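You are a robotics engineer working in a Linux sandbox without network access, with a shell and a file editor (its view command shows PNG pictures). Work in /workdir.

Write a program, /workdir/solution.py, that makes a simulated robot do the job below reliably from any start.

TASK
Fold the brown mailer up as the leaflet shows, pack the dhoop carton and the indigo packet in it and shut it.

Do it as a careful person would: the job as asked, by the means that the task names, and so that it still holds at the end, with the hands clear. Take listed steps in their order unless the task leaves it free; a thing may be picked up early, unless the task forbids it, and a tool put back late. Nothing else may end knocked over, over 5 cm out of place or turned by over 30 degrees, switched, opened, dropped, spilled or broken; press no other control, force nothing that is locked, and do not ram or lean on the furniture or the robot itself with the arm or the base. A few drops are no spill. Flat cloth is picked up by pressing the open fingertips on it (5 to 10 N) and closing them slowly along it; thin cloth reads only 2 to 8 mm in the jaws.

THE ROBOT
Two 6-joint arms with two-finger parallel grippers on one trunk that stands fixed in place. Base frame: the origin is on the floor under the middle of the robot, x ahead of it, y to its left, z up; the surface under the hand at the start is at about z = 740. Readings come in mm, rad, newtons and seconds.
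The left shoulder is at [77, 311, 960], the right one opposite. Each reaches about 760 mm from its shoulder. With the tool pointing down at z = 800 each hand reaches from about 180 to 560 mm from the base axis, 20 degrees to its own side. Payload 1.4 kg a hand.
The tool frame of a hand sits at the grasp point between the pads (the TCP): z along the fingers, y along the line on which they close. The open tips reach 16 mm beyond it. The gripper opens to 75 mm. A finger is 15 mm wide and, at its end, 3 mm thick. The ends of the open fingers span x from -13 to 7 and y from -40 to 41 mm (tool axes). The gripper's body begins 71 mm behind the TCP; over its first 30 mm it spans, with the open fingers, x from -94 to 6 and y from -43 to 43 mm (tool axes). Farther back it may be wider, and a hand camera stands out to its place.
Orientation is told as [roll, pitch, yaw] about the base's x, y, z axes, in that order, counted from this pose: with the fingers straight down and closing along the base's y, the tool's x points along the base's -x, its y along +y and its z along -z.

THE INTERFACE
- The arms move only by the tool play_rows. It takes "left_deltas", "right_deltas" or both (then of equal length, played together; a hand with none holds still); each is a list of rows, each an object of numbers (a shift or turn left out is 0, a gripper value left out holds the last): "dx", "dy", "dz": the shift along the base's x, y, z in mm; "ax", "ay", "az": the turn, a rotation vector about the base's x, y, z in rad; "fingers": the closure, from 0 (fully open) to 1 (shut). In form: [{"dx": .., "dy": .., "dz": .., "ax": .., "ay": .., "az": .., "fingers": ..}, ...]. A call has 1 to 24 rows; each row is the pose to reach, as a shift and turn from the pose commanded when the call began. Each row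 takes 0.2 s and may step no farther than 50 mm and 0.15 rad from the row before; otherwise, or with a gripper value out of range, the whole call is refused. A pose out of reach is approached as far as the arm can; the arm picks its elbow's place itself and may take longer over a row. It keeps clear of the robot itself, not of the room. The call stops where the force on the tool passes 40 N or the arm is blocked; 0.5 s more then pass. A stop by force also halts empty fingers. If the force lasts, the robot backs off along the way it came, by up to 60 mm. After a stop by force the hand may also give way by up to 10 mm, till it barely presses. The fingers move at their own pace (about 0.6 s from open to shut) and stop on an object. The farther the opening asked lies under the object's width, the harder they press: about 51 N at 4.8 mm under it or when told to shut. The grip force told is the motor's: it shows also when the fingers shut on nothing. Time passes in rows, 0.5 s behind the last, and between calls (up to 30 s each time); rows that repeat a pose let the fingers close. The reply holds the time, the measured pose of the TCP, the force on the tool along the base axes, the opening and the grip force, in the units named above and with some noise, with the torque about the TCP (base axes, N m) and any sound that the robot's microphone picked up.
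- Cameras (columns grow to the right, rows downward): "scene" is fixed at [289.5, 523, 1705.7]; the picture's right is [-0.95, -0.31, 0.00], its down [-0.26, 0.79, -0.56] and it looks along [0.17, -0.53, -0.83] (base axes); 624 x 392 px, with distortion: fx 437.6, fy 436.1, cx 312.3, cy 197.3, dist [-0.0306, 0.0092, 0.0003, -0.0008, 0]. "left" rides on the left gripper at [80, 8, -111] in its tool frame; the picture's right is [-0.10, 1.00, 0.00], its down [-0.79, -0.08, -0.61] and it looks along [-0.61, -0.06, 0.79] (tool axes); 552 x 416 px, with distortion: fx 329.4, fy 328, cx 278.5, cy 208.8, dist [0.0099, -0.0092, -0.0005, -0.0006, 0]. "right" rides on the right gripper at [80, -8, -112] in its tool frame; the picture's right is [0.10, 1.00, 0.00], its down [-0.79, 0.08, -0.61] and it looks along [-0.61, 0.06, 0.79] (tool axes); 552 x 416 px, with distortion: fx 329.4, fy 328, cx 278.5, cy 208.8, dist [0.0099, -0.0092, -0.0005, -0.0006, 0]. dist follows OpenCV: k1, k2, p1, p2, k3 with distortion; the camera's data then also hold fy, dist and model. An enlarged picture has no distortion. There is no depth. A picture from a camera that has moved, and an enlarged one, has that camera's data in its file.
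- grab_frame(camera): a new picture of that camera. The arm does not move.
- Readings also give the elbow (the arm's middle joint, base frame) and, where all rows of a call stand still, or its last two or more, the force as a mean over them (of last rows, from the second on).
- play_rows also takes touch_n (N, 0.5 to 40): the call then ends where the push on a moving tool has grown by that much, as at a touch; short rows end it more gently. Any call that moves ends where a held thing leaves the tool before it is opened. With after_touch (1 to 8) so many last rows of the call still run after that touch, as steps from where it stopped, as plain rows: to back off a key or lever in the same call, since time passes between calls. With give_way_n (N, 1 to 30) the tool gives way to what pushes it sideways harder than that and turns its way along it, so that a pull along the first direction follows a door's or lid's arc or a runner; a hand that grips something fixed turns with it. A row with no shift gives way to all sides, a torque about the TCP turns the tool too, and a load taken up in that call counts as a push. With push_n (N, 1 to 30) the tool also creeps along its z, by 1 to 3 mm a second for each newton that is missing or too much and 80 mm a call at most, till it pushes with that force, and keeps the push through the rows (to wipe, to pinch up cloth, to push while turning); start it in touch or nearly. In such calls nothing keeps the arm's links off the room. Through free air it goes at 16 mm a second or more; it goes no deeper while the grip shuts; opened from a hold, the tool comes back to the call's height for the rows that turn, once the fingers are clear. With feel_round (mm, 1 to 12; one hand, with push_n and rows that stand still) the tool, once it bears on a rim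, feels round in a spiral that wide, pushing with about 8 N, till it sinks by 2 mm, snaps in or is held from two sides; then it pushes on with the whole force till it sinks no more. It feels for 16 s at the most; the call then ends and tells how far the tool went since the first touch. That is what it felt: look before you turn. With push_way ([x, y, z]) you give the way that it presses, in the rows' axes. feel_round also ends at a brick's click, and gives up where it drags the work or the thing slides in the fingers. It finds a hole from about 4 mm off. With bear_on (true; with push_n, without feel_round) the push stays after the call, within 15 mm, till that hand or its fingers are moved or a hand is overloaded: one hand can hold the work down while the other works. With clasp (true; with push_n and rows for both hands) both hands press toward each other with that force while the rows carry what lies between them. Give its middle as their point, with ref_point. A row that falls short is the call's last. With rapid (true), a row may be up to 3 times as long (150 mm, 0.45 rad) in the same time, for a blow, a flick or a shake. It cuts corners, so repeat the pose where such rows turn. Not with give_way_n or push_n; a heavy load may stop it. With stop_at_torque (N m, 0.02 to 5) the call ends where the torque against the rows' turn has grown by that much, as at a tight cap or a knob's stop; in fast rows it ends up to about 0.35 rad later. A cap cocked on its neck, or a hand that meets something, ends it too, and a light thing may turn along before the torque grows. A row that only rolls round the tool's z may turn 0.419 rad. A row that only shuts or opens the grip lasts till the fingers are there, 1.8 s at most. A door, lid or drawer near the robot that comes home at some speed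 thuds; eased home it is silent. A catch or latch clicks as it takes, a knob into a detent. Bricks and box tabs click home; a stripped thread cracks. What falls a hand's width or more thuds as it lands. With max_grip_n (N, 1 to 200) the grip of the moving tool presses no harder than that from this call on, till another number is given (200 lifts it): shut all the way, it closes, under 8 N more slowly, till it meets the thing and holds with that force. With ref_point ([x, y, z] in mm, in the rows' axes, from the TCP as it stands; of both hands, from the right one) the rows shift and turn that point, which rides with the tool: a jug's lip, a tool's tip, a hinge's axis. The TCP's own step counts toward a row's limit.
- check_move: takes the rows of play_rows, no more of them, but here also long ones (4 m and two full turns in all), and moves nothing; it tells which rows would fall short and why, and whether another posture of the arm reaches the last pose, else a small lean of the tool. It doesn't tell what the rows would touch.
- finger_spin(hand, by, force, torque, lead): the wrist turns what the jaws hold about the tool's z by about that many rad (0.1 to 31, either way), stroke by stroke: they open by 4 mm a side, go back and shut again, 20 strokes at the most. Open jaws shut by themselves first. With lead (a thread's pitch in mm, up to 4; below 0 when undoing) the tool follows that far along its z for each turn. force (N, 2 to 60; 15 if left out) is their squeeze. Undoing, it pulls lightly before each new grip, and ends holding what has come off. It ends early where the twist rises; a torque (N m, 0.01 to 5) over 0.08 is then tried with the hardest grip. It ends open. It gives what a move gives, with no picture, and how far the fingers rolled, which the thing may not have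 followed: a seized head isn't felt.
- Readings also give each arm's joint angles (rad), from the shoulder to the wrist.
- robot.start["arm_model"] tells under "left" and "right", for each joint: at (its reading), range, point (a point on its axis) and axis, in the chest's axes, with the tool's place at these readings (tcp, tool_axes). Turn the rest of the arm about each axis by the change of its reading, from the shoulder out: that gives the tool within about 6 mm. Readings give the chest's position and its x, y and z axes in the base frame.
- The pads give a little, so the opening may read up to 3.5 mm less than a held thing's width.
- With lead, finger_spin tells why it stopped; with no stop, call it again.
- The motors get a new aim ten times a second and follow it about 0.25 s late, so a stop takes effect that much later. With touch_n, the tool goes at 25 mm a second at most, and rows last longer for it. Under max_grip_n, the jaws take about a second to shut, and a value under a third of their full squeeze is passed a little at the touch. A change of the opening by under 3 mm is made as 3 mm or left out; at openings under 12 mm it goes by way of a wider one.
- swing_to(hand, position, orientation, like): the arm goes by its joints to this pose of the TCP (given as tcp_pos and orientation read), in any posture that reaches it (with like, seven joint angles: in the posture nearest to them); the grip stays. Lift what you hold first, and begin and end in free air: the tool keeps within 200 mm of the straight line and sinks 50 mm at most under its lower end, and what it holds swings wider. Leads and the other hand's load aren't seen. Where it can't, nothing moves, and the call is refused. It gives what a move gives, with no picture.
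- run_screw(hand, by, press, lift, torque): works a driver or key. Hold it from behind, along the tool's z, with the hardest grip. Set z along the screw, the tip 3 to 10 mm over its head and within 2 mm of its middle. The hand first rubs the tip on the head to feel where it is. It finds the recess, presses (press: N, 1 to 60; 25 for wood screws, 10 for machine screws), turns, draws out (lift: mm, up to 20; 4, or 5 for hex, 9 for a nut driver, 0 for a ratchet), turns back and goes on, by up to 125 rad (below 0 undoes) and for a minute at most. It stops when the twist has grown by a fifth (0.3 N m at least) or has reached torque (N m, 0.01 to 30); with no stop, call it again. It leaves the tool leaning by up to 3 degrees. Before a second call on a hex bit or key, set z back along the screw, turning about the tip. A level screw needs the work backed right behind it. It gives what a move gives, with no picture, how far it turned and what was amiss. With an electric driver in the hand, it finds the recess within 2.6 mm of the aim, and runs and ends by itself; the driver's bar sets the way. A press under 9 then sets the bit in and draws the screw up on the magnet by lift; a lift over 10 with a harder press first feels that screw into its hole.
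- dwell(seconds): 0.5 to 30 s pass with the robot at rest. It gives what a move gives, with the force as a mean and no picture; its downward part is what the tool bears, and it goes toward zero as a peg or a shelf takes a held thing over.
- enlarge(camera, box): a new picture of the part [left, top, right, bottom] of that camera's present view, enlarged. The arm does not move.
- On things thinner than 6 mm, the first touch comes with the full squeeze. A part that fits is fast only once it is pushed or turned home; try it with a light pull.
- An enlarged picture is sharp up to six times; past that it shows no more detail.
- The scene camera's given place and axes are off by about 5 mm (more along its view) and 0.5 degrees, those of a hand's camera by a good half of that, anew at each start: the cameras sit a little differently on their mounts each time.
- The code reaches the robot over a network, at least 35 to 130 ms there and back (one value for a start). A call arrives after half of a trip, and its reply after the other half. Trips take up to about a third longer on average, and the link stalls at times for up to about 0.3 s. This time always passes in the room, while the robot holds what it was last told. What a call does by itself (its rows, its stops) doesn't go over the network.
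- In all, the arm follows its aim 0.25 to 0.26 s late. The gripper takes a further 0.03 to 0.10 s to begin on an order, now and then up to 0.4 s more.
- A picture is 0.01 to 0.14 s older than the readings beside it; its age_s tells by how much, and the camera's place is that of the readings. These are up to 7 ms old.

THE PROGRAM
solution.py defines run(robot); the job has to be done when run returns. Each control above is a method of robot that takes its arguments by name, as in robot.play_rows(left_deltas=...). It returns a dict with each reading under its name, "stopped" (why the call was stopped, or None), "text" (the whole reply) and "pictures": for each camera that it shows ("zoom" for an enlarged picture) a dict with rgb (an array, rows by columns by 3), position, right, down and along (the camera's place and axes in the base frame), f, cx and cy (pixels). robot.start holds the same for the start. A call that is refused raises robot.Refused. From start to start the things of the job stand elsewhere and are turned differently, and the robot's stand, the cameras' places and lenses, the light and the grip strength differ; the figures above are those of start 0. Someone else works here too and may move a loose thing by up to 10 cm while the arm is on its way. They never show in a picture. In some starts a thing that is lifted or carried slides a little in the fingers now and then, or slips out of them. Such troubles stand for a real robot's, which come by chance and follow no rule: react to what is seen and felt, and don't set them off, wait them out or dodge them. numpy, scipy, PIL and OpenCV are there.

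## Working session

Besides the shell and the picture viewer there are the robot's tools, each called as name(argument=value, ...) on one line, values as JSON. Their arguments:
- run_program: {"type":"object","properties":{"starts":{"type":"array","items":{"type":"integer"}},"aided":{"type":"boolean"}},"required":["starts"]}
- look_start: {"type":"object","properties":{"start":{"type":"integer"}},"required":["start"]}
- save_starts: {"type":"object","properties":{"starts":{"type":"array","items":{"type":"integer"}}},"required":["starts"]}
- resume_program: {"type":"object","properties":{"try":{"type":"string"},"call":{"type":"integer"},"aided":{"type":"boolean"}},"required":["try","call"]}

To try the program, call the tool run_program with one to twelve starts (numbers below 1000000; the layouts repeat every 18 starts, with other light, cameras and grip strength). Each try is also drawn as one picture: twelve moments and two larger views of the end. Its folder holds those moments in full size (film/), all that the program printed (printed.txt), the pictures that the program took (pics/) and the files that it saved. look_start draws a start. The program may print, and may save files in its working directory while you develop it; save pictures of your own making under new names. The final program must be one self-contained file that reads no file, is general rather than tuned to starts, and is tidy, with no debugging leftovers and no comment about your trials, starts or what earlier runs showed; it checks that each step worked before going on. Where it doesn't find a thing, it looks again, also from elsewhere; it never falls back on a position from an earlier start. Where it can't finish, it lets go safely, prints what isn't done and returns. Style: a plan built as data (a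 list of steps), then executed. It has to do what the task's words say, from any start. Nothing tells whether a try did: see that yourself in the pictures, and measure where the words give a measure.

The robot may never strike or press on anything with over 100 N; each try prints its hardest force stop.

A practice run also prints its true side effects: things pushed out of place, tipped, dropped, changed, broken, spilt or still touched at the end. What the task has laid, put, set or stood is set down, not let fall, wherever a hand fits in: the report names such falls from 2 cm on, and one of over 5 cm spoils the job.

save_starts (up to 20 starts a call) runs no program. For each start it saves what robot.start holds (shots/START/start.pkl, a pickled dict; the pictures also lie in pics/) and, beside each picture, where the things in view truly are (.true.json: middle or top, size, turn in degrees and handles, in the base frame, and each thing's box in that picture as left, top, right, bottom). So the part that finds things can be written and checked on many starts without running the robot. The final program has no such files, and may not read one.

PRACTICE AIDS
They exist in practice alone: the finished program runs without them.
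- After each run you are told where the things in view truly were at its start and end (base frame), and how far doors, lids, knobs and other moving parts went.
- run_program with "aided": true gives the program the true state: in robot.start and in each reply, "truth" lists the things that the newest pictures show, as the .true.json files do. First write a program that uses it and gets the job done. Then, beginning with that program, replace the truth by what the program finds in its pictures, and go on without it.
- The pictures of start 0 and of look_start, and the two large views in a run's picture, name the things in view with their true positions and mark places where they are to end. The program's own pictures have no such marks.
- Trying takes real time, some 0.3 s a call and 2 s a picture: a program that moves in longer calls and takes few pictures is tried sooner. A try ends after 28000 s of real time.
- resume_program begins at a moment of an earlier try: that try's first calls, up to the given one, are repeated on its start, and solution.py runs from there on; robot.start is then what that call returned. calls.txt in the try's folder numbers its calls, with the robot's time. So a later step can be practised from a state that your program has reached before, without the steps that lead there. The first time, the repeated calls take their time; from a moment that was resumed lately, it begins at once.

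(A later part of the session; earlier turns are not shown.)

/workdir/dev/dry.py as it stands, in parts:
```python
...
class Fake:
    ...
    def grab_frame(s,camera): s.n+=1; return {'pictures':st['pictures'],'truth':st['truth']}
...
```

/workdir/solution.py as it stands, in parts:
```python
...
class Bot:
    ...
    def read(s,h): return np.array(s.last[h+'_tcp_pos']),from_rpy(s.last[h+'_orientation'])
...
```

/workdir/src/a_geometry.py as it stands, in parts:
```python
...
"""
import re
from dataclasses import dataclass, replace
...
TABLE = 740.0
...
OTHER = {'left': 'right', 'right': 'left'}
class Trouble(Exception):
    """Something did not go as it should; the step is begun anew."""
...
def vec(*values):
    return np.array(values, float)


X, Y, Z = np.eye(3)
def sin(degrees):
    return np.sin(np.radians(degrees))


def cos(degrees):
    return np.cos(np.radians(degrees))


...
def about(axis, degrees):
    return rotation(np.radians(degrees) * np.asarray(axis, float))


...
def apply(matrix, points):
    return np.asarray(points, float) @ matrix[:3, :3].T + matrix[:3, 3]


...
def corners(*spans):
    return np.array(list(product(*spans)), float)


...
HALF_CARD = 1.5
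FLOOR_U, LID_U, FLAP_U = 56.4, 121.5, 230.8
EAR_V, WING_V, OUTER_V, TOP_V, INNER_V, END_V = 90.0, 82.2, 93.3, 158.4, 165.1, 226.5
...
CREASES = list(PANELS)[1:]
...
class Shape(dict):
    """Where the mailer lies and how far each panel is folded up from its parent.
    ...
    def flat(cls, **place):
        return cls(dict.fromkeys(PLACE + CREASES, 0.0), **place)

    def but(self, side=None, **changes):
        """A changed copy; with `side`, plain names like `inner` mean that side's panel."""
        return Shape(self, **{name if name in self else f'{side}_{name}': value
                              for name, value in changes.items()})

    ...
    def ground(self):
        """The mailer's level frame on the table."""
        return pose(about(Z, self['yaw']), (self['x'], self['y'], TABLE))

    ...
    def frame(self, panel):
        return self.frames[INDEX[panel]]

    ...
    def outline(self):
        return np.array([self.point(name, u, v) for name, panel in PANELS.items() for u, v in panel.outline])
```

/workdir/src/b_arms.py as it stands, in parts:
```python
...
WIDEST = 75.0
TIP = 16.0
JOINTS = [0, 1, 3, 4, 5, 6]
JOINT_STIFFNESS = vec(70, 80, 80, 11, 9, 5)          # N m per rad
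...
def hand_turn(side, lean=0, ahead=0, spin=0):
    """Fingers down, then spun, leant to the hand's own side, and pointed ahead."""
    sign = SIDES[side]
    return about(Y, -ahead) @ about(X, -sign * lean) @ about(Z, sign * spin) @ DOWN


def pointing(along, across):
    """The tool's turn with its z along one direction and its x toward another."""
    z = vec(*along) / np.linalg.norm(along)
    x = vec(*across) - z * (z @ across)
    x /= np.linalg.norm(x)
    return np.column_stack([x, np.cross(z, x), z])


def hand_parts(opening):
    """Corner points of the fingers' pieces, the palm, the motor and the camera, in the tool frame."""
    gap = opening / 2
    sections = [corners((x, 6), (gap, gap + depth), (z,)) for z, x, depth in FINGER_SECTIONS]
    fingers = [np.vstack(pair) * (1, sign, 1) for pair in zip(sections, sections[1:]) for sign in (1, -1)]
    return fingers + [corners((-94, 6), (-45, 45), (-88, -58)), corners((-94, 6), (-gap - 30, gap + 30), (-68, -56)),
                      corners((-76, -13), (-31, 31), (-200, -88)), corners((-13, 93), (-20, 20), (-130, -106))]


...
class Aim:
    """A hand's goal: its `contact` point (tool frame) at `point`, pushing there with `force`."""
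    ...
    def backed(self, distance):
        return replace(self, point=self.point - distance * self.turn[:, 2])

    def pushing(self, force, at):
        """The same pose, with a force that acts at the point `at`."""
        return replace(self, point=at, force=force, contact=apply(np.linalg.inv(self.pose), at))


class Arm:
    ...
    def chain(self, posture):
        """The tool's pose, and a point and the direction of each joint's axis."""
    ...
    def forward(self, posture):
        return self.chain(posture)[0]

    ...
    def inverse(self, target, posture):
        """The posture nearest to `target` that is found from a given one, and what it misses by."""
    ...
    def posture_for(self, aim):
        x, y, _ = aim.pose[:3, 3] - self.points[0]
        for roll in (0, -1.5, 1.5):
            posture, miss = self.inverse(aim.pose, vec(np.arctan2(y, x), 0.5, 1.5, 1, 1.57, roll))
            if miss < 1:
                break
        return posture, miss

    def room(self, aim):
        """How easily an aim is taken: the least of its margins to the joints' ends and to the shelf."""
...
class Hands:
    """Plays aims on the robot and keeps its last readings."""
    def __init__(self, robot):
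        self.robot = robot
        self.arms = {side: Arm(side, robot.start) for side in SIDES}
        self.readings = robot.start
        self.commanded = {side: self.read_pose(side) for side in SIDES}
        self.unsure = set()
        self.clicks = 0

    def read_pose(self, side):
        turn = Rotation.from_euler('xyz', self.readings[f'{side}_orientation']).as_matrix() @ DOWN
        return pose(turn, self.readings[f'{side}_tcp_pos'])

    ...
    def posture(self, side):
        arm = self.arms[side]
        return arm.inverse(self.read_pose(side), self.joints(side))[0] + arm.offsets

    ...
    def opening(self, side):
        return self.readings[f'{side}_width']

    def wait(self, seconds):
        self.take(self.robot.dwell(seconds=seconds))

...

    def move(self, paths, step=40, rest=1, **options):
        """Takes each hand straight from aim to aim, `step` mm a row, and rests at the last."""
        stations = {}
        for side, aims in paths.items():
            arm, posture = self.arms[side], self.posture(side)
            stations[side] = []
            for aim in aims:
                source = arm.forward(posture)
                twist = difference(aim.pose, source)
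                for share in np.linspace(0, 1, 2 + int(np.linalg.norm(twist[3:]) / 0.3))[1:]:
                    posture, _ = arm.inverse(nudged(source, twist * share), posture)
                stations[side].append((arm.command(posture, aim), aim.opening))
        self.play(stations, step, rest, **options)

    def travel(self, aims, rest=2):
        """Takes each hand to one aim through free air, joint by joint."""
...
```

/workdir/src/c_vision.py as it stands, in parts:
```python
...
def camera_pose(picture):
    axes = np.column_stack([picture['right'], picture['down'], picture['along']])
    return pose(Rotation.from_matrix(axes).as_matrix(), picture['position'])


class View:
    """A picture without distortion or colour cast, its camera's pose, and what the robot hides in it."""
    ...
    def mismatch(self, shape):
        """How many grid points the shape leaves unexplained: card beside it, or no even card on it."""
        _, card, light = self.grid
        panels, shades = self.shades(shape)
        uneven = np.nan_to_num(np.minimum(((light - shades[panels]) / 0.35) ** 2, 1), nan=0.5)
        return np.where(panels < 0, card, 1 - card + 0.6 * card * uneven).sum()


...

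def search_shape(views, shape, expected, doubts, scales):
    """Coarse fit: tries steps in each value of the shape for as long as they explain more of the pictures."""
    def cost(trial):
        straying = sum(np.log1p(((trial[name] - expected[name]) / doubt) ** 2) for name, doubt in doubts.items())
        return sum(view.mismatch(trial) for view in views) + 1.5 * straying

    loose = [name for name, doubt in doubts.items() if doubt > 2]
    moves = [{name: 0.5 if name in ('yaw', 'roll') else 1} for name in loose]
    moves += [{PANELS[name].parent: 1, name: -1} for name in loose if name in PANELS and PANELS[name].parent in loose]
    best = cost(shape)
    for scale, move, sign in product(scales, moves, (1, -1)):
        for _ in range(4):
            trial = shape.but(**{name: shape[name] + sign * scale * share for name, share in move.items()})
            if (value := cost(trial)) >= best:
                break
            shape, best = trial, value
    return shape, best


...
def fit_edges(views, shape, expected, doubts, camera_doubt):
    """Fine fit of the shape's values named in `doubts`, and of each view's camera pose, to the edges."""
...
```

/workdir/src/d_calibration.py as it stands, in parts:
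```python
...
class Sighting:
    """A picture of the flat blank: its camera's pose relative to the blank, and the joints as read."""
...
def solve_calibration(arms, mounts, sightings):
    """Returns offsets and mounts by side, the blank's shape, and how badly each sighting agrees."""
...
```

```bash
cd /workdir && cp solution.py dev/last_experiment.py && python3 - <<'E'
import re
p='src/b_arms.py'; s=open(p).read()
s=s.replace("self.commanded = {side: self.read_pose(side) for side in SIDES}\n        self.unsure = set()","self.commanded = {side: arm.tool for side, arm in self.arms.items()}\n        self.unsure = set()")
s=s.replace('''    def wait(self, seconds):''','''    def parts(self, side):
        """Corner points of the pieces of a hand and of its forearm, in the base frame."""
        tool, joints, _ = self.arms[side].chain(self.posture(side))
        ends = [point + corners(*[(-36, 36)] * 3) for point in (*joints[2:5], apply(tool, (-45, 0, -166)))]
        return ([apply(tool, part) for part in hand_parts(self.opening(side))]
                + [np.vstack(pair) for pair in zip(ends, ends[1:])])

    def wait(self, seconds):''')
s=s.replace('''    def move(self, paths,''','''    def set_jaws(self, sides, opening, grip=200, rest=1):
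        self.play({side: [(self.commanded[side], opening)] for side in sides}, 1, rest, max_grip_n=grip)

    def pinch(self, sides, least=1.0, most=4.5, grip=200):
        """Shuts the jaws and makes sure that something of the right thickness is between them."""
        self.set_jaws(sides, 0, grip, rest=1 if grip > 50 else 8)
        self.check_grip(sides, least, most)

    def check_grip(self, sides, least=1.0, most=4.5):
        for side in sides:
            if not least < self.opening(side) < most:
                raise Trouble(f'the {side} hand holds {self.opening(side)} mm')

    def move(self, paths,''')
s=s.replace('''def hand_parts(opening):''','''def lookout(side, target, distance=340, lean=30, ahead=-10, spin=0):
    """The aim from which a hand's camera sees `target` well clear of the open fingers."""
    return Aim(target, hand_turn(side, lean, ahead, spin), WIDEST, contact=CAMERA + distance * GAZE)


def hand_parts(opening):''')
s=s.replace("JOINTS = [0,","CAMERA, GAZE = vec(80, 0, -111), vec(-0.44, 0, 0.9)  # in the tool frame\nJOINTS = [0,")
open(p,'w').write(s)

p='src/c_vision.py'; s=open(p).read()
s=s.replace('''def search_shape(''','''def scan_table(views, shape, reach):
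    """The shape, shifted by up to `reach` and turned, where it explains the pictures best."""
    shifts = np.arange(-reach, reach + 1, 40)
    trials = (shape.but(x=shape['x'] + x, y=shape['y'] + y, yaw=shape['yaw'] + yaw)
              for x, y, yaw in product(shifts, shifts, range(-40, 41, 20)))
    return min(trials, key=lambda trial: sum(view.mismatch(trial) for view in views))


def search_shape(''')
open(p,'w').write(s)
E
cat > src/f_job.py <<'E'
# ---------------------------------------------------------------------------------------------------
# What the steps share
# ---------------------------------------------------------------------------------------------------

CAMERA_DOUBT = (1, 1, 1, 0.004, 0.004, 0.004)
AJAR = 36          # the opening with which a panel is met and left
FLAP_REST = 38     # the angle at which a raised side flap is met and left


def over(box, point, turn, opening=None, force=(0, 0, 0), contact=(0, 0, 0)):
    """An aim that is given in the mailer's level frame."""
    axes = box.ground[:3, :3]
    return Aim(apply(box.ground, point), axes @ turn, opening, axes @ force, contact)


def by_faces(box, panel, spot, along, across, opening=0, down=0):
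    """The aim that has a panel between the pads. The spot and the directions are those on the flat blank."""
    return Aim(box.point(panel, *spot), box.axes(panel) @ pointing((*along, 0), (*across, 0)), opening, -down * Z)


def by_side_flap(box, side, angle, opening=0, down=0, tilt=5):
    """The aim that has a side's inner wall between the pads, folded by `angle` from the outer wall."""
    sign = SIDES[side]
    return by_faces(box.but(side, top=0, inner=angle), f'{side}_inner', (0, sign * (INNER_V + 42)),
                    (sin(tilt), -sign * cos(tilt)), (-1, 0), opening, down)


class Eyes:
    """Turns the hand cameras' pictures into views."""

    def __init__(self, robot, hands):
        self.robot, self.hands = robot, hands
        self.told = {side: np.linalg.inv(arm.tool) @ camera_pose(robot.start['pictures'][side])
                     for side, arm in hands.arms.items()}
        self.mounts = dict(self.told)

    def view(self, side):
        picture = self.robot.grab_frame(camera=side)['pictures'][side]
        arm = self.hands.arms[side]
        joints, _ = arm.inverse(camera_pose(picture) @ np.linalg.inv(self.told[side]), self.hands.joints(side))
        view = View(picture, arm.forward(joints + arm.offsets) @ self.mounts[side],
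                    self.hands.parts(side)[:-3] + self.hands.parts(OTHER[side]))
        view.joints = joints
        return view


class Job:
    """What is known about the things, and the acts that several steps use."""

    def __init__(self, robot):
        self.hands = Hands(robot)
        self.eyes = Eyes(robot, self.hands)
        self.box = Shape.flat(x=400)
        self.room = None     # the least and the greatest x of the blank as found: so much of the table is free
        self.lane = None     # the y at which the mailer is folded
        self.holds = {}      # for each hand that holds the mailer, its pose in the frame of the floor

    def look(self, expected=None, sides=SIDES, **doubts):
        """Fits the mailer to new pictures from where the hands are."""
        expected = expected or self.box
        views = [self.eyes.view(side) for side in sides]
        doubts = dict(x=10, y=10, yaw=4) | {name: 8 for name in CREASES if expected[name]} | doubts
        fit = self.fit(views, expected, expected, doubts)
        if fit.quality < 0.6:
            doubts |= dict(x=100, y=100, yaw=30)
            fit = max(fit, self.fit(views, scan_table(views, expected, 120), expected, doubts), key=lambda f: f.quality)
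        if fit.quality < 0.4:
            raise Trouble('the mailer is not to be made out')
        self.box = fit.shape
        return fit

    @staticmethod
    def fit(views, start, expected, doubts):
        shape, _ = search_shape(views, start, expected, doubts, (16, 8, 4, 2))
        return fit_edges([copy(view) for view in views], shape, expected, doubts, CAMERA_DOUBT)

    def look_over(self, expected=None, **doubts):
        """Takes the free hands up to where they see all of the mailer, and looks."""
        middle = apply(self.box.ground, (10, 0, 30))
        self.hands.travel({side: lookout(side, middle) for side in SIDES if side not in self.holds})
        return self.look(expected, **doubts)

    def held(self, box, side, down=0):
        """The aim of a holding hand that has the mailer's floor where `box` has it."""
        tool = box.frame('floor') @ self.holds[side]
        return Aim(tool[:3, 3], tool[:3, :3], 0, -down * Z)

    def hold_flaps(self, sides, raised=50, tilt=5):
        """Grips side flaps by their faces, which holds the whole mailer."""
        sides = [side for side in sides if side not in self.holds]
        if not sides:
            return
        meet = {side: by_side_flap(self.box, side, FLAP_REST, AJAR, tilt=tilt) for side in sides}
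        self.hands.travel({side: meet[side].backed(65) for side in sides})
        self.hands.move({side: [meet[side]] for side in sides}, step=25)
        self.hands.pinch(sides)
        grips = {side: [by_side_flap(self.box, side, angle, down=2, tilt=tilt) for angle in (50, raised)]
                 for side in sides}
        self.hands.move(grips)
        for side in sides:
            self.holds[side] = np.linalg.inv(self.box.frame('floor')) @ grips[side][-1].pose
            self.box = self.box.but(side, top=0, inner=raised)

    def let_flaps_go(self, sides):
        """Lets the held flaps down to where they rest, so that they don't drag the mailer, and backs off."""
        paths = {}
        for side in set(sides) & set(self.holds):
            flap = f'{side}_inner'
            grip = np.linalg.inv(self.box.frame(flap)) @ self.held(self.box, side).pose
            tool = self.box.but(side, inner=FLAP_REST + 4).frame(flap) @ grip
            paths[side] = Aim(tool[:3, 3], tool[:3, :3])
            self.box = self.box.but(side, inner=34)
            del self.holds[side]
        if paths:
            self.hands.move({side: [aim] for side, aim in paths.items()}, rest=0)
            self.hands.set_jaws(paths, AJAR + 6)
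            self.hands.move({side: [aim.backed(65)] for side, aim in paths.items()}, rest=0)

    def carry(self, shapes, down=0, step=40):
        """Takes the mailer through the given places with the hands that hold it."""
        self.hands.move({side: [self.held(box, side, down) for box in shapes] for side in self.holds}, step)
        self.hands.check_grip(self.holds)
        self.box = shapes[-1]


E
cat > src/g_survey.py <<'E'
# ---------------------------------------------------------------------------------------------------
# Steps: finding the blank
# ---------------------------------------------------------------------------------------------------

def sight_blank(job, side, blank):
    """Looks at the flat blank with one camera, whose pose may be far off. None if it doesn't show well."""
    view = job.eyes.view(side)
    for reach in (0, 200):
        start = scan_table([view], blank, reach) if reach else blank
        shape, _ = search_shape([view], start, start, dict(x=30, y=30, yaw=8), (16, 8, 4, 2))
        fitted = copy(view)
        fit = fit_edges([fitted], shape, shape, {}, (30, 30, 30, 0.1, 0.1, 0.1))
        if fit.quality > 0.7 and fit.seen.sum() > 60:
            return Sighting(side, view.joints, fitted, shape, fit.information)
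    return None


def varied_lookouts(arm, side, blank, count):
    """Easy lookouts on the blank whose postures differ as much as can be."""
    far = blank.outline()[:, 0].max()
    choices = []
    for lean, ahead, spin in product((0, 25, 50), (-20, 5, 30), (-70, -25, 20, 65, 110)):
        aim = lookout(side, blank.point('floor', 20, 40 * SIDES[side]), 300, lean, ahead, spin)
        x, _, z = apply(aim.pose, np.vstack(hand_parts(WIDEST))).T
        if z.min() > TABLE + 75 and x.max() < far - 30 and arm.room(aim) > 12:
            choices.append((aim, arm.posture_for(aim)[0]))
    chosen = choices[:1]
    while len(chosen) < min(count, len(choices)):
        chosen.append(max(choices, key=lambda a: min(np.linalg.norm(a[1] - b[1]) for b in chosen)))
    return [aim for aim, _ in sorted(chosen, key=lambda choice: choice[1][5])]


def stand_by(side):
    return Aim(vec(330, 400 * SIDES[side], TABLE + 210), hand_turn(side), WIDEST)


def calibrate(job):
    """Finds the blank, and from many views of it the true angles of the joints and places of the cameras."""
    hands, blank, sightings = job.hands, job.box, []
    for side in SIDES:
        for y in (0, 150, -150):
            hands.travel({side: lookout(side, vec(blank['x'], blank['y'] + y, TABLE), 400),
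                          OTHER[side]: stand_by(OTHER[side])})
            if sighting := sight_blank(job, side, blank):
                break
        else:
            raise Trouble('the blank is not to be seen')
        blank = sighting.blank
        sightings.append(sighting)
        for aim in varied_lookouts(hands.arms[side], side, blank, 8):
            hands.travel({side: aim}, rest=3)
            sightings += filter(None, [sight_blank(job, side, blank)])
        hands.travel({side: stand_by(side)})
    offsets, mounts, job.box, errors = solve_calibration(hands.arms, job.eyes.told, sightings)
    agreeing = [each.side for each, error in zip(sightings, errors) if error < 7]
    if min(map(agreeing.count, SIDES)) < 6 or len(agreeing) < len(sightings) - 2:
        raise Trouble('the views of the blank do not agree')
    for side in SIDES:
        hands.arms[side].offsets, job.eyes.mounts[side] = offsets[side], mounts[side]
    x = job.box.outline()[:, 0]
    job.room, job.lane = (x.min(), x.max()), min(0, job.box['y'] / 2)


E
sed -i 's/^import re$/import re\nfrom copy import copy/' src/a_geometry.py
cat > src/h_walls.py <<'E'
# ---------------------------------------------------------------------------------------------------
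# Steps: the front and back walls and their ears
# ---------------------------------------------------------------------------------------------------

SETTING_TIME = 13    # seconds for which a crease is held


def work_place(job, x):
    """The mailer square to the robot at about `x`, with its floor on the table."""
    return job.box.but(x=max(x, job.room[0] + 91), y=job.lane, yaw=0, z=0, pitch=0, roll=0)


def flat_place(job):
    return work_place(job, min(340, job.room[1] - 285))


def lies_at(box, place, within):
    return np.hypot(box['x'] - place['x'], box['y'] - place['y']) < within and abs(box['yaw']) < within / 3


def raise_side_flaps(job):
    """Squeezes the blank between two fingertips, so that its side flaps rise and can be gripped."""
    hands, root, top = job.hands, 161, 80
    length = END_V - root

    def tips(path):
        return {side: [over(job.box, (0, sign * out, height), hand_turn(side, lean), WIDEST,
                            (0, -sign * inward, -down), (0, 38 * sign, TIP))
                       for out, height, lean, inward, down in path] for side, sign in SIDES.items()}

    def on_arc(angle, force=9):
        slant = angle - min(angle / 2, 20)
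        return root + length * cos(angle), length * sin(angle), 15 + angle / 5, force * cos(slant), force * sin(slant)

    job.look_over()
    hands.travel({side: path[0] for side, path in tips([(END_V + 14, 100, 15, 0, 0)]).items()})
    job.look()
    hands.move(tips([(END_V + 14, 100, 15, 0, 0), (END_V + 14, 8, 15, 0, 0)]), rest=0)
    hands.move(tips([(END_V + 12, 0, 15, 0, 4), (END_V, 0, 15, 2, 4), (END_V, 0, 15, 9, 4)]), step=8)
    hands.move(tips([on_arc(angle) for angle in np.linspace(0, top, 8)[1:]]), step=16)
    hands.move(tips([on_arc(top, 0), (END_V + 15, 70, 25, 0, 0), (END_V + 30, 120, 25, 0, 0)]), step=20)
    job.look_over(job.box.but(left_inner=25, right_inner=25), left_inner=15, right_inner=15)


def side_flaps_raised(job):
    return min(job.box['left_inner'], job.box['right_inner']) > 14


def bring_to_place(job):
    box, place = job.box, flat_place(job)
    job.hold_flaps(SIDES, raised=68, tilt=15)
    job.carry([job.box.but(**{name: box[name] + (place[name] - box[name]) * share for name in ('x', 'y', 'yaw')})
               for share in (0.25, 0.5, 0.75, 1)], step=15)
    job.let_flaps_go(SIDES)
    job.look_over()


def crease_back_wall(job):
    """Tips the floor up about the back crease, while the table keeps the back wall and the lid down."""
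    job.hold_flaps(SIDES, raised=68, tilt=15)
    box, place = job.box, work_place(job, 350)
    nearest = max(231, job.room[0] - 21)      # tipped far up, the mailer has to be near to stay in reach

    def tipped(angle, x):
        return box.but(pitch=angle, back=angle, x=x)

    job.carry([tipped(68 * share, box['x'] + (nearest - box['x']) * share) for share in np.linspace(0, 1, 8)], down=3)
    job.hands.wait(10)
    job.carry([tipped(56, nearest + 44), tipped(45, place['x'])], down=1.5)


def fold_front_wall(job):
    """The right hand offers the front wall to the left, which folds it till its ears meet the side walls."""
    hands = job.hands

    def by_wall(box, opening=0, down=0):
        return by_faces(box, 'front', (-FLOOR_U - 54, 36), (cos(36), -sin(36)), Y[:2], opening, down)

    def tipped(front):
        pitch = max(0, 45 * (1 - front / 88))
        return place.but(front=front, pitch=pitch, back=max(pitch, 30))

    job.hold_flaps(['right'], raised=68, tilt=15)
    place = work_place(job, 350)
    job.carry([tipped(job.box['front'])], down=1)
    job.let_flaps_go(['left'])
    hands.move({'left': [by_wall(job.box, 52).backed(70), by_wall(job.box, 52)]})
    hands.pinch(['left'])
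    shapes = [tipped(front) for front in np.linspace(job.box['front'], 88, 5)]
    hands.move({'left': [by_wall(box, down=2.5) for box in shapes], 'right': [job.held(box, 'right', 2) for box in shapes]})
    box = job.box = shapes[-1]
    hands.move({'left': [by_wall(box.but(front=front), down=2.5) for front in (105, 125, 141)]})
    hands.wait(SETTING_TIME)
    hands.move({'left': [by_wall(box.but(front=front), down=1) for front in (120, 100, 84)]}, rest=0)
    hands.set_jaws(['left'], AJAR)
    hands.move({'left': [by_wall(box.but(front=84), AJAR).backed(70)]})
    job.look_over(box.but(front=82))


def fold_back_wall(job):
    """The left hand folds the back wall by the lid, which it also bends back out of the way."""
    hands = job.hands

    def by_wing(box, opening=0, back=0):
        aim = by_faces(box, 'left_wing', (180, 104 + back), (-cos(62), -sin(62)), (-1, 0), opening)
        if opening:     # open jaws come in steeper than the lid stands, to keep the wrist off the table
            aim.turn = about(box.ground[:3, 1], min(0, box['back'] + box['lid'] - box['pitch'] - 77)) @ aim.turn
        return aim

    def shaped(back, lid, pitch=0):
        """`lid` counts from the table."""
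        return place.but(back=back, lid=lid - back + pitch, pitch=pitch)

    def pressing(back, lid, down):
        box = shaped(back, lid)
        return by_wing(box).pushing(-down * Z, box.point('back', LID_U, 70, 0))

    job.hold_flaps(['right'], raised=68, tilt=15)
    place = work_place(job, 380)
    back, tip = place['back'], min(0, place['back'] + place['lid'] - 68)
    job.carry([place], step=12)
    hands.travel({'left': over(place, (0, 220, 220), hand_turn('left', 30, 0, -40), 71, contact=(0, 0, TIP))})
    job.carry([place.but(pitch=tip / 2), place.but(pitch=tip)], down=1)
    hands.move({'left': [by_wing(job.box, 71, back=62), by_wing(job.box, 71)]})
    hands.move({'left': [by_wing(job.box)]})
    hands.check_grip(['left'])
    shapes = [shaped(back + (max(back, 76) - back) * share, 68 + 16 * share, tip * (1 - share))
              for share in np.linspace(0, 1, 4)]
    hands.move({'left': [replace(by_wing(box), force=-0.5 * Z) for box in shapes],
                'right': [job.held(box, 'right', 1) for box in shapes]})
    job.box = shapes[-1]
    job.let_flaps_go(['right'])
    place = job.box
    hands.move({'left': [replace(by_wing(shaped(back, lid)), force=-down * Z)
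                         for back, lid, down in ((90, 99, 1.5), (105, 113, 2.5), (120, 123, 3))]})
    hands.move({'left': [pressing(*each) for each in ((132, 130, 5), (141, 132, 9), (141, 120, 14), (141, 105, 15),
                                                      (141, 88, 15), (141, 70, 15))]}, step=15)
    hands.wait(SETTING_TIME)
    hands.move({'left': [pressing(*each) for each in ((141, 85, 8), (120, 75, 3), (100, 70, 1), (90, 70, 0))]})
    hands.move({'left': [by_wing(shaped(90, 70), WIDEST)] * 2 + [by_wing(shaped(90, 70), WIDEST, back=62)]}, step=20)
    job.look_over(place.but(back=80, lid=-36, left_back_ear=-8, right_back_ear=-8))


def fold_ear(job, side, wall):
    """Swings an ear in by its faces, while the other hand holds the mailer."""
    hands, sign, ear = job.hands, SIDES[side], f'{side}_{wall}_ear'
    spot, along, across = {'back': ((FLOOR_U + 47, 126 * sign), (-cos(35), -sin(35) * sign), (0, sign)),
                           'front': ((-FLOOR_U - 48, 126 * sign), (1, 0), (0, -sign))}[wall]

    def by_ear(angle, opening=0, upright=85):
        return by_faces(job.box.but(**{ear: angle, wall: upright}), ear, spot, along, across, opening)

    if OTHER[side] not in job.holds:
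        job.hold_flaps([OTHER[side]])
        job.let_flaps_go([side])
        job.look_over()
    first, resting = max(job.box[ear], 0 if wall == 'back' else 12), job.box[wall]
    hands.travel({side: by_ear(first, 30, resting).backed(75)})
    hands.move({side: [by_ear(first, 30, resting)]})
    hands.move({side: [by_ear(first)]})
    hands.check_grip([side])
    hands.move({side: [by_ear(angle) for angle in np.linspace(first, 146, 8)]})
    hands.wait(SETTING_TIME)
    hands.move({side: [by_ear(115), by_ear(88, upright=resting)]}, rest=0)
    hands.set_jaws([side], 30)
    hands.move({side: [by_ear(88, 30, resting).backed(70)]})
    job.look_over(job.box.but(**{ear: 86}))


E
cat > src/i_sides.py <<'E'
# ---------------------------------------------------------------------------------------------------
# Steps: the side walls
# ---------------------------------------------------------------------------------------------------

def clamp_ears(job, side):
    """Pinches a side's two ears and presses on them, which holds the front and back walls upright."""
    hands = job.hands

    def at_ears(u, height, opening=0, down=0):
        return over(job.box, (u, 91.5 * SIDES[side], height), hand_turn(side, 0, 22), opening, -down * Z, (0, 0, TIP))

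    hands.travel({side: at_ears(5, 110, 26)})
    hands.move({side: [at_ears(5, 70, 26), at_ears(5, 18, 26)]}, step=30)
    hands.pinch([side], grip=6)
    hands.move({side: [at_ears(1, 13, down=3), at_ears(-3, 10, down=5), at_ears(-6, 8, down=6)]}, step=5, rest=2)
    hands.move({side: [at_ears(-5, 9, down=4)]}, rest=3, max_grip_n=30)
    job.note_hold(side)
    job.box = job.box.but(front=87, back=83)


def astride(box, side, u, height, ahead, opening, down=0):
    """The aim that has a side's double wall between the fingers."""
    return over(box, (u, EAR_V * SIDES[side], height), hand_turn(side, 0, ahead), opening, -down * Z)


def hold_wall(job, side):
    aim = astride(job.box, side, 10, 36, 30, AJAR)
    job.hands.travel({side: astride(job.box, side, 0, 110, 30, AJAR)})
    job.hands.move({side: [aim]}, step=25)
    job.hands.pinch([side], 6, 12, grip=30)
    job.note_hold(side)


def lift_off(job, side):
    """Lets go of what a hand holds from above."""
    here = job.hands.here(side)
    job.holds.pop(side, None)
    job.hands.set_jaws([side], 24, rest=2)
    job.hands.move({side: [replace(here, point=here.point + rise * Z) for rise in (6, 100)]}, step=25)


def raise_outer_wall(job, side):
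    """Pulls the outer wall up by the inner one, so that it keeps standing far enough to be pushed."""
    hands, sign = job.hands, SIDES[side]

    def by_flap(outer, inner, lift=0, inward=0, opening=0):
        """`inner` counts from the table; the forces act along the outer wall's normal and toward its crease."""
        force = (0, -sign * (lift * sin(outer) + inward * cos(outer)), lift * cos(outer) - inward * sin(outer))
        aim = by_side_flap(job.box.but(side, outer=outer), side, inner - outer, opening)
        return replace(aim, force=job.box.ground[:3, :3] @ force)

    job.hold_flaps([side])
    hands.move({side: [by_flap(*each) for each in ((4, 65, 0, 2), (10, 78, 0, 4), (25, 88, 1, 4), (45, 95, 1, 3),
                                                   (68, 100, 1.5, 2), (90, 105, 1.7, 4))]}, step=15)
    hands.wait(5)
    hands.move({side: [by_flap(70, 92, 0.7), by_flap(46, 78)]}, rest=0)
    del job.holds[side]
    hands.set_jaws([side], 52)
    hands.move({side: [by_flap(46, 78, opening=52).backed(55)]})
    job.look_over(job.box.but(side, outer=39, inner=34))


def roll_inner_wall(job, side):
    """One finger stands the outer wall up, breaks the top crease over the ears and rolls the inner wall in.
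    The jaws then pinch the double wall, and the palm presses its tabs into their slots."""
    hands, sign, box = job.hands, SIDES[side], job.box

    def finger_on_inner(outer, top, inner, reach, lean, opening, force=0, slant=0, gap=0):
        """The tip of the inner finger on the inner wall, `reach` from its crease, pushing `slant` off downward."""
        point = box.but(side, outer=outer, top=top, inner=inner).point(f'{side}_inner', -8, sign * (INNER_V + reach), -gap)
        aim = over(box, Z, hand_turn(side, lean, 12), opening, force * vec(0, -sign * sin(slant), -cos(slant)),
                   (0, -sign * (opening / 2 + 1), TIP))
        return replace(aim, point=point)

    def play(path, step):
        hands.move({side: [finger_on_inner(*each) for each in path]}, step)

    def palm(height, down):
        return astride(box, side, 25, height, 45, 13).pushing(-down * Z, apply(box.ground, (-33, EAR_V * sign, 68)))

    hands.travel({side: over(box, (-8, 220 * sign, 140), hand_turn(side, 30, 12), 52, contact=(0, 0, TIP))})
    hands.move({side: [over(box, (-8, 220 * sign, 55), hand_turn(side, 35, 12), 52, contact=(0, 0, TIP)),
                       finger_on_inner(40, 0, 32, 12, 35, 52, gap=22), finger_on_inner(42, 0, 32, 10, 35, 52, gap=3)]},
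               step=25, rest=0)
    play([(60, 0, 29, 10, 35, 52, 0.7, 90), (75, 0, 29, 10, 35, 52, 1, 80), (88, 0, 30, 10, 35, 52, 1.5, 70)], 12)
    for top, inner, force, slant in ((12, 60, 8, 35), (20, 60, 12, 30), (40, 55, 13, 25), (65, 50, 12, 18), (85, 45, 12, 12)):
        play([(90, top, inner, 10, 35, 52, force, slant)], 6)
    play([(90, 60, 40, 10, 35, 52, 3, 35), (90, 55, 35, 20, 35, 52, 2, 40), (90, 55, 40, 30, 35, 50, 2, 30)], 6)
    for each in ((65, 55, 34, 28, 40), (80, 60, 38, 20, 32), (88, 70, 42, 12, 24), (90, 83, 44, 5, 17)):
        play([(90, *each, 2)], 6)
    hands.move({side: [astride(box, side, -8, 26, 12, 0)]}, step=6, rest=4, max_grip_n=200)
    hands.check_grip([side], 6, 12)
    job.look(box.but(side, outer=90, top=75, inner=104))
    box, hands.clicks = job.box, 0
    hands.set_jaws([side], 13, rest=2)
    hands.move({side: [astride(box, side, 25, 32, 45, 13)]}, step=6, rest=2)
    for height, down in ((24, 3), (20, 8), (16, 15), (13, 22)):
        hands.move({side: [palm(height, down)]}, step=6, rest=2)
    hands.move({side: [astride(box, side, 25, 26, 45, 13), astride(box, side, 10, 36, 30, 13)]}, step=15)
    if hands.clicks < 2:
        raise Trouble('the tabs did not click home')
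    job.latched.add(side)
    job.box = box.but(side, top=87, inner=93)
    lift_off(job, side)
    job.look_over()


def fold_side(job, side):
    other = OTHER[side]
    if other in job.latched:
        hold_wall(job, other)
        if side in job.holds:
            lift_off(job, side)
    else:
        job.hold_flaps([side])
        job.let_flaps_go([other])
        job.look_over()
        clamp_ears(job, other)
    job.look()
    raise_outer_wall(job, side)
    roll_inner_wall(job, side)


E
cat > src/k_lid.py <<'E'
# ---------------------------------------------------------------------------------------------------
# Steps: the lid
# ---------------------------------------------------------------------------------------------------

def on_lid(box, side, s, v, off=0):
    """The point `s` from the lid's crease and `v` to a side, `off` the lid toward its inside."""
    return box.point('lid', LID_U + s, SIDES[side] * v, HALF_CARD + off)


def along_lid(box, side, slant):
    """The tool's turn in the plane of the lid, pointing in from a side."""
    return box.axes('lid') @ pointing((-cos(slant), -sin(slant) * SIDES[side], 0), -X)


def by_lid_edge(box, side, opening=0, force=(0, 0, 0)):
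    return Aim(on_lid(box, side, 68, 84), along_lid(box, side, 76), opening, force)


def by_folded_wing(box, side, opening=0, force=(0, 0, 0)):
    return Aim(on_lid(box, side, 46, 54, 1.5), along_lid(box, side, 74), opening, force)


def behind_wing(box, side, angle, opening, force=0, reach=35, gap=0):
    """The tip of the finger that is on the lid's inside, on the outside of a wing."""
    wing, turn = f'{side}_wing', along_lid(box, side, 74)
    box = box.but(**{wing: angle})
    return Aim(box.point(wing, LID_U + 46, SIDES[side] * (WING_V + reach), -1 - gap), turn, opening,
               force * box.axes(wing)[:, 2], (0, np.sign(turn[:, 1] @ box.axes('lid')[:, 2]) * (opening / 2 + 1), TIP))


def fold_wing(job, side, holder):
    """Sweeps a wing over and pinches it to the lid, while the other hand takes up the push."""
    hands, box = job.hands, job.box
    hands.travel({side: behind_wing(box, side, 0, 55, reach=80, gap=20)})
    hands.move({side: [behind_wing(box, side, 0, 55, gap=15)]})
    for path in (((0, 55, 1), (20, 55, 3.5), (45, 55, 3.5)), ((70, 55, 3), (95, 55, 3), (120, 52, 3)),
                 ((140, 38, 2), (160, 24, 1))):
        sweep = [behind_wing(box, side, *each) for each in path]
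        hands.move({side: sweep, OTHER[side]: [holder.pushing(holder.force - 0.6 * aim.force, aim.point) for aim in sweep]},
                   step=12)
    hands.move({side: [by_folded_wing(box, side)]}, rest=4)
    hands.check_grip([side], 3.2, 10)
    job.box = box.but(side, wing=172)


def fold_wings(job):
    hands, box = job.hands, job.box

    def standing(angle):
        return box.but(lid=angle - box['back'])

    def meeting(angle):
        return replace(by_lid_edge(standing(55), 'right', 60), turn=along_lid(standing(angle), 'right', 76))

    hands.travel({'right': meeting(76).backed(72)})
    hands.move({'right': [meeting(70)]})
    hands.move({'right': [by_lid_edge(standing(64), 'right')]}, rest=3)
    hands.check_grip(['right'])
    hands.move({'right': [by_lid_edge(standing(angle), 'right', force=-Z) for angle in (74, 84, 94)]})
    job.box = standing(94)
    fold_wing(job, 'left', by_lid_edge(job.box, 'right', force=-0.5 * Z))
    hands.move({'right': [by_lid_edge(job.box, 'right', AJAR)]}, rest=2)
    hands.move({'right': [by_lid_edge(job.box, 'right', AJAR).backed(90)]})
    fold_wing(job, 'right', by_folded_wing(job.box, 'left', force=0 * Z))
    hands.wait(SETTING_TIME)
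    hands.move({'right': [behind_wing(job.box, 'right', *each) for each in ((150, 40), (125, 55), (100, 60))]
                + [behind_wing(job.box, 'right', 100, 60, gap=gap) for gap in (20, 70)]}, step=15)
    job.box = job.box.but(right_wing=103)
    job.note_hold('left')


def shut_lid(job):
    """The left hand brings the lid down by its folded wing, as the right keeps the tuck flap bent in."""
    hands, box = job.hands, work_place(job, 440)

    def behind_flap(lid, flap, reach, force, ahead, gap=0):
        shape = box.but(lid=lid, flap=flap)
        return Aim(shape.point('flap', FLAP_U + reach, -25, HALF_CARD - 5 - gap), box.ground[:3, :3] @ hand_turn('right', 25, ahead),
                   0, force * shape.axes('flap')[:, 2], (0, 0, TIP))

    def on_top(lid, down=0, gap=0):
        return Aim(on_lid(box.but(lid=lid), 'right', 92, 25, -2 - gap), box.ground[:3, :3] @ hand_turn('right', 15, 30),
                   0, -down * Z, (0, 0, TIP))

    def carrying(lid, opening=0):
        return by_folded_wing(box.but(lid=lid), 'left', opening, -2 * Z)

    hands.move({'left': [carrying(15), carrying(30)],
                'right': [over(box, (0, -200, 200), hand_turn('right', 40, 10), 0, contact=(0, 0, TIP)),
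                          over(box, (-20, -130, 250), hand_turn('right', 25, 15), 0, contact=(0, 0, TIP))]}, step=25)
    hands.move({'right': [behind_flap(30, 0, 46, 0, 15, gap) for gap in (25, 6)]})
    for path in (((30, 15, 46, 4, 15), (30, 35, 46, 6.5, 20)), ((30, 60, 44, 6, 28), (30, 85, 42, 5.5, 36)),
                 ((30, 105, 40, 5, 42), (30, 120, 38, 5, 45)), ((40, 118, 36, 4, 50), (50, 118, 34, 4, 55)),
                 ((58, 116, 32, 4, 58), (66, 114, 30, 4, 60))):
        sweep = [behind_flap(*each) for each in path]
        hands.move({'right': sweep, 'left': [carrying(each[0]).pushing(-2 * Z - 0.8 * aim.force, aim.point)
                                             for each, aim in zip(path, sweep)]}, step=12)
    hands.move({'right': [behind_flap(66, 100, 28, 0, 60, 15), behind_flap(66, 100, -25, 0, 45, 20), on_top(66, gap=20),
                          on_top(66, 2)], 'left': [carrying(66)] * 4}, step=15)
    del job.holds['left']
    leaving = by_folded_wing(box.but(lid=66), 'left', 15)
    hands.move({'left': [leaving]})
    hands.move({'left': [leaving.backed(70), over(box, (0, 220, 150), hand_turn('left', 50, 20), contact=(0, 0, TIP))]}, step=12)
    for lid, down in ((75, 3), (82, 4), (88, 5), (90, 10)):
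        hands.move({'right': [on_top(lid, down)]}, step=6)
    hands.move({'right': [on_top(90, gap=5), on_top(90, gap=80)]}, step=20)
    job.box = box
    job.look_over(box.but(lid=90, flap=90, left_wing=100, right_wing=100))


E
cat > src/z_plan.py <<'E'
# ---------------------------------------------------------------------------------------------------
# The plan
# ---------------------------------------------------------------------------------------------------

@dataclass
class Step:
    name: str
    act: Callable
    done: Callable


def folded(crease, least):
    return lambda job: job.box[crease] > least


def latched(side):
    return lambda job: side in job.latched


PLAN = [
    Step('find the blank', calibrate, lambda job: job.room is not None),
    Step('raise the side flaps', raise_side_flaps, side_flaps_raised),
    Step('bring the blank to the work place', bring_to_place, lambda job: lies_at(job.box, flat_place(job), 18)),
    Step('crease the back wall', crease_back_wall, folded('back', 20)),
    Step('fold up the front wall', fold_front_wall, folded('front', 72)),
    Step('fold up the back wall', fold_back_wall, folded('back', 72)),
    *(Step(f'fold in the {side} {wall} ear', partial(fold_ear, side=side, wall=wall), folded(f'{side}_{wall}_ear', 76))
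      for side in SIDES for wall in ('back', 'front')),
    *(Step(f'fold the {side} side wall', partial(fold_side, side=side), latched(side)) for side in SIDES),
    Step('free the hands', lambda job: (lift_off(job, 'left'), job.look_over()), lambda job: not job.holds),
    Step('fold the wings', fold_wings, folded('right_wing', 90)),
    Step('shut the lid', shut_lid, folded('lid', 85)),
]


def carry_out(job, step):
    if not step.done(job):
        step.act(job)
    return step.done(job)


def run(robot):
    job = Job(robot)
    for index, step in enumerate(PLAN):
        if not carry_out(job, step):
            print('Not done:', '; '.join(each.name for each in PLAN[index:]))
            break
E
python3 - <<'E'
p='/workdir/src/f_job.py'; s=open(p).read()
s=s.replace('''in the frame of the floor
''','''in the frame of the floor
        self.latched = set()
''')
s=s.replace('''    def hold_flaps(''','''    def note_hold(self, side):
        self.holds[side] = np.linalg.inv(self.box.frame('floor')) @ self.hands.tool(side)

    def hold_flaps(''')
open(p,'w').write(s)
E
grep -n "def ori" -A2 dev/lib1.py
```

```text
5:def ori(h,lean=0,fwd=0,yaw=0,spin=0):
6-    """left-hand convention, mirrored for the right: spin about the tool, lean to its own side, fingers tilted forward, yaw"""
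7-    s=SG[h]; return Rz(s*yaw)@Ry(-fwd)@Rx(-s*lean)@Rz(s*spin)@R0
```

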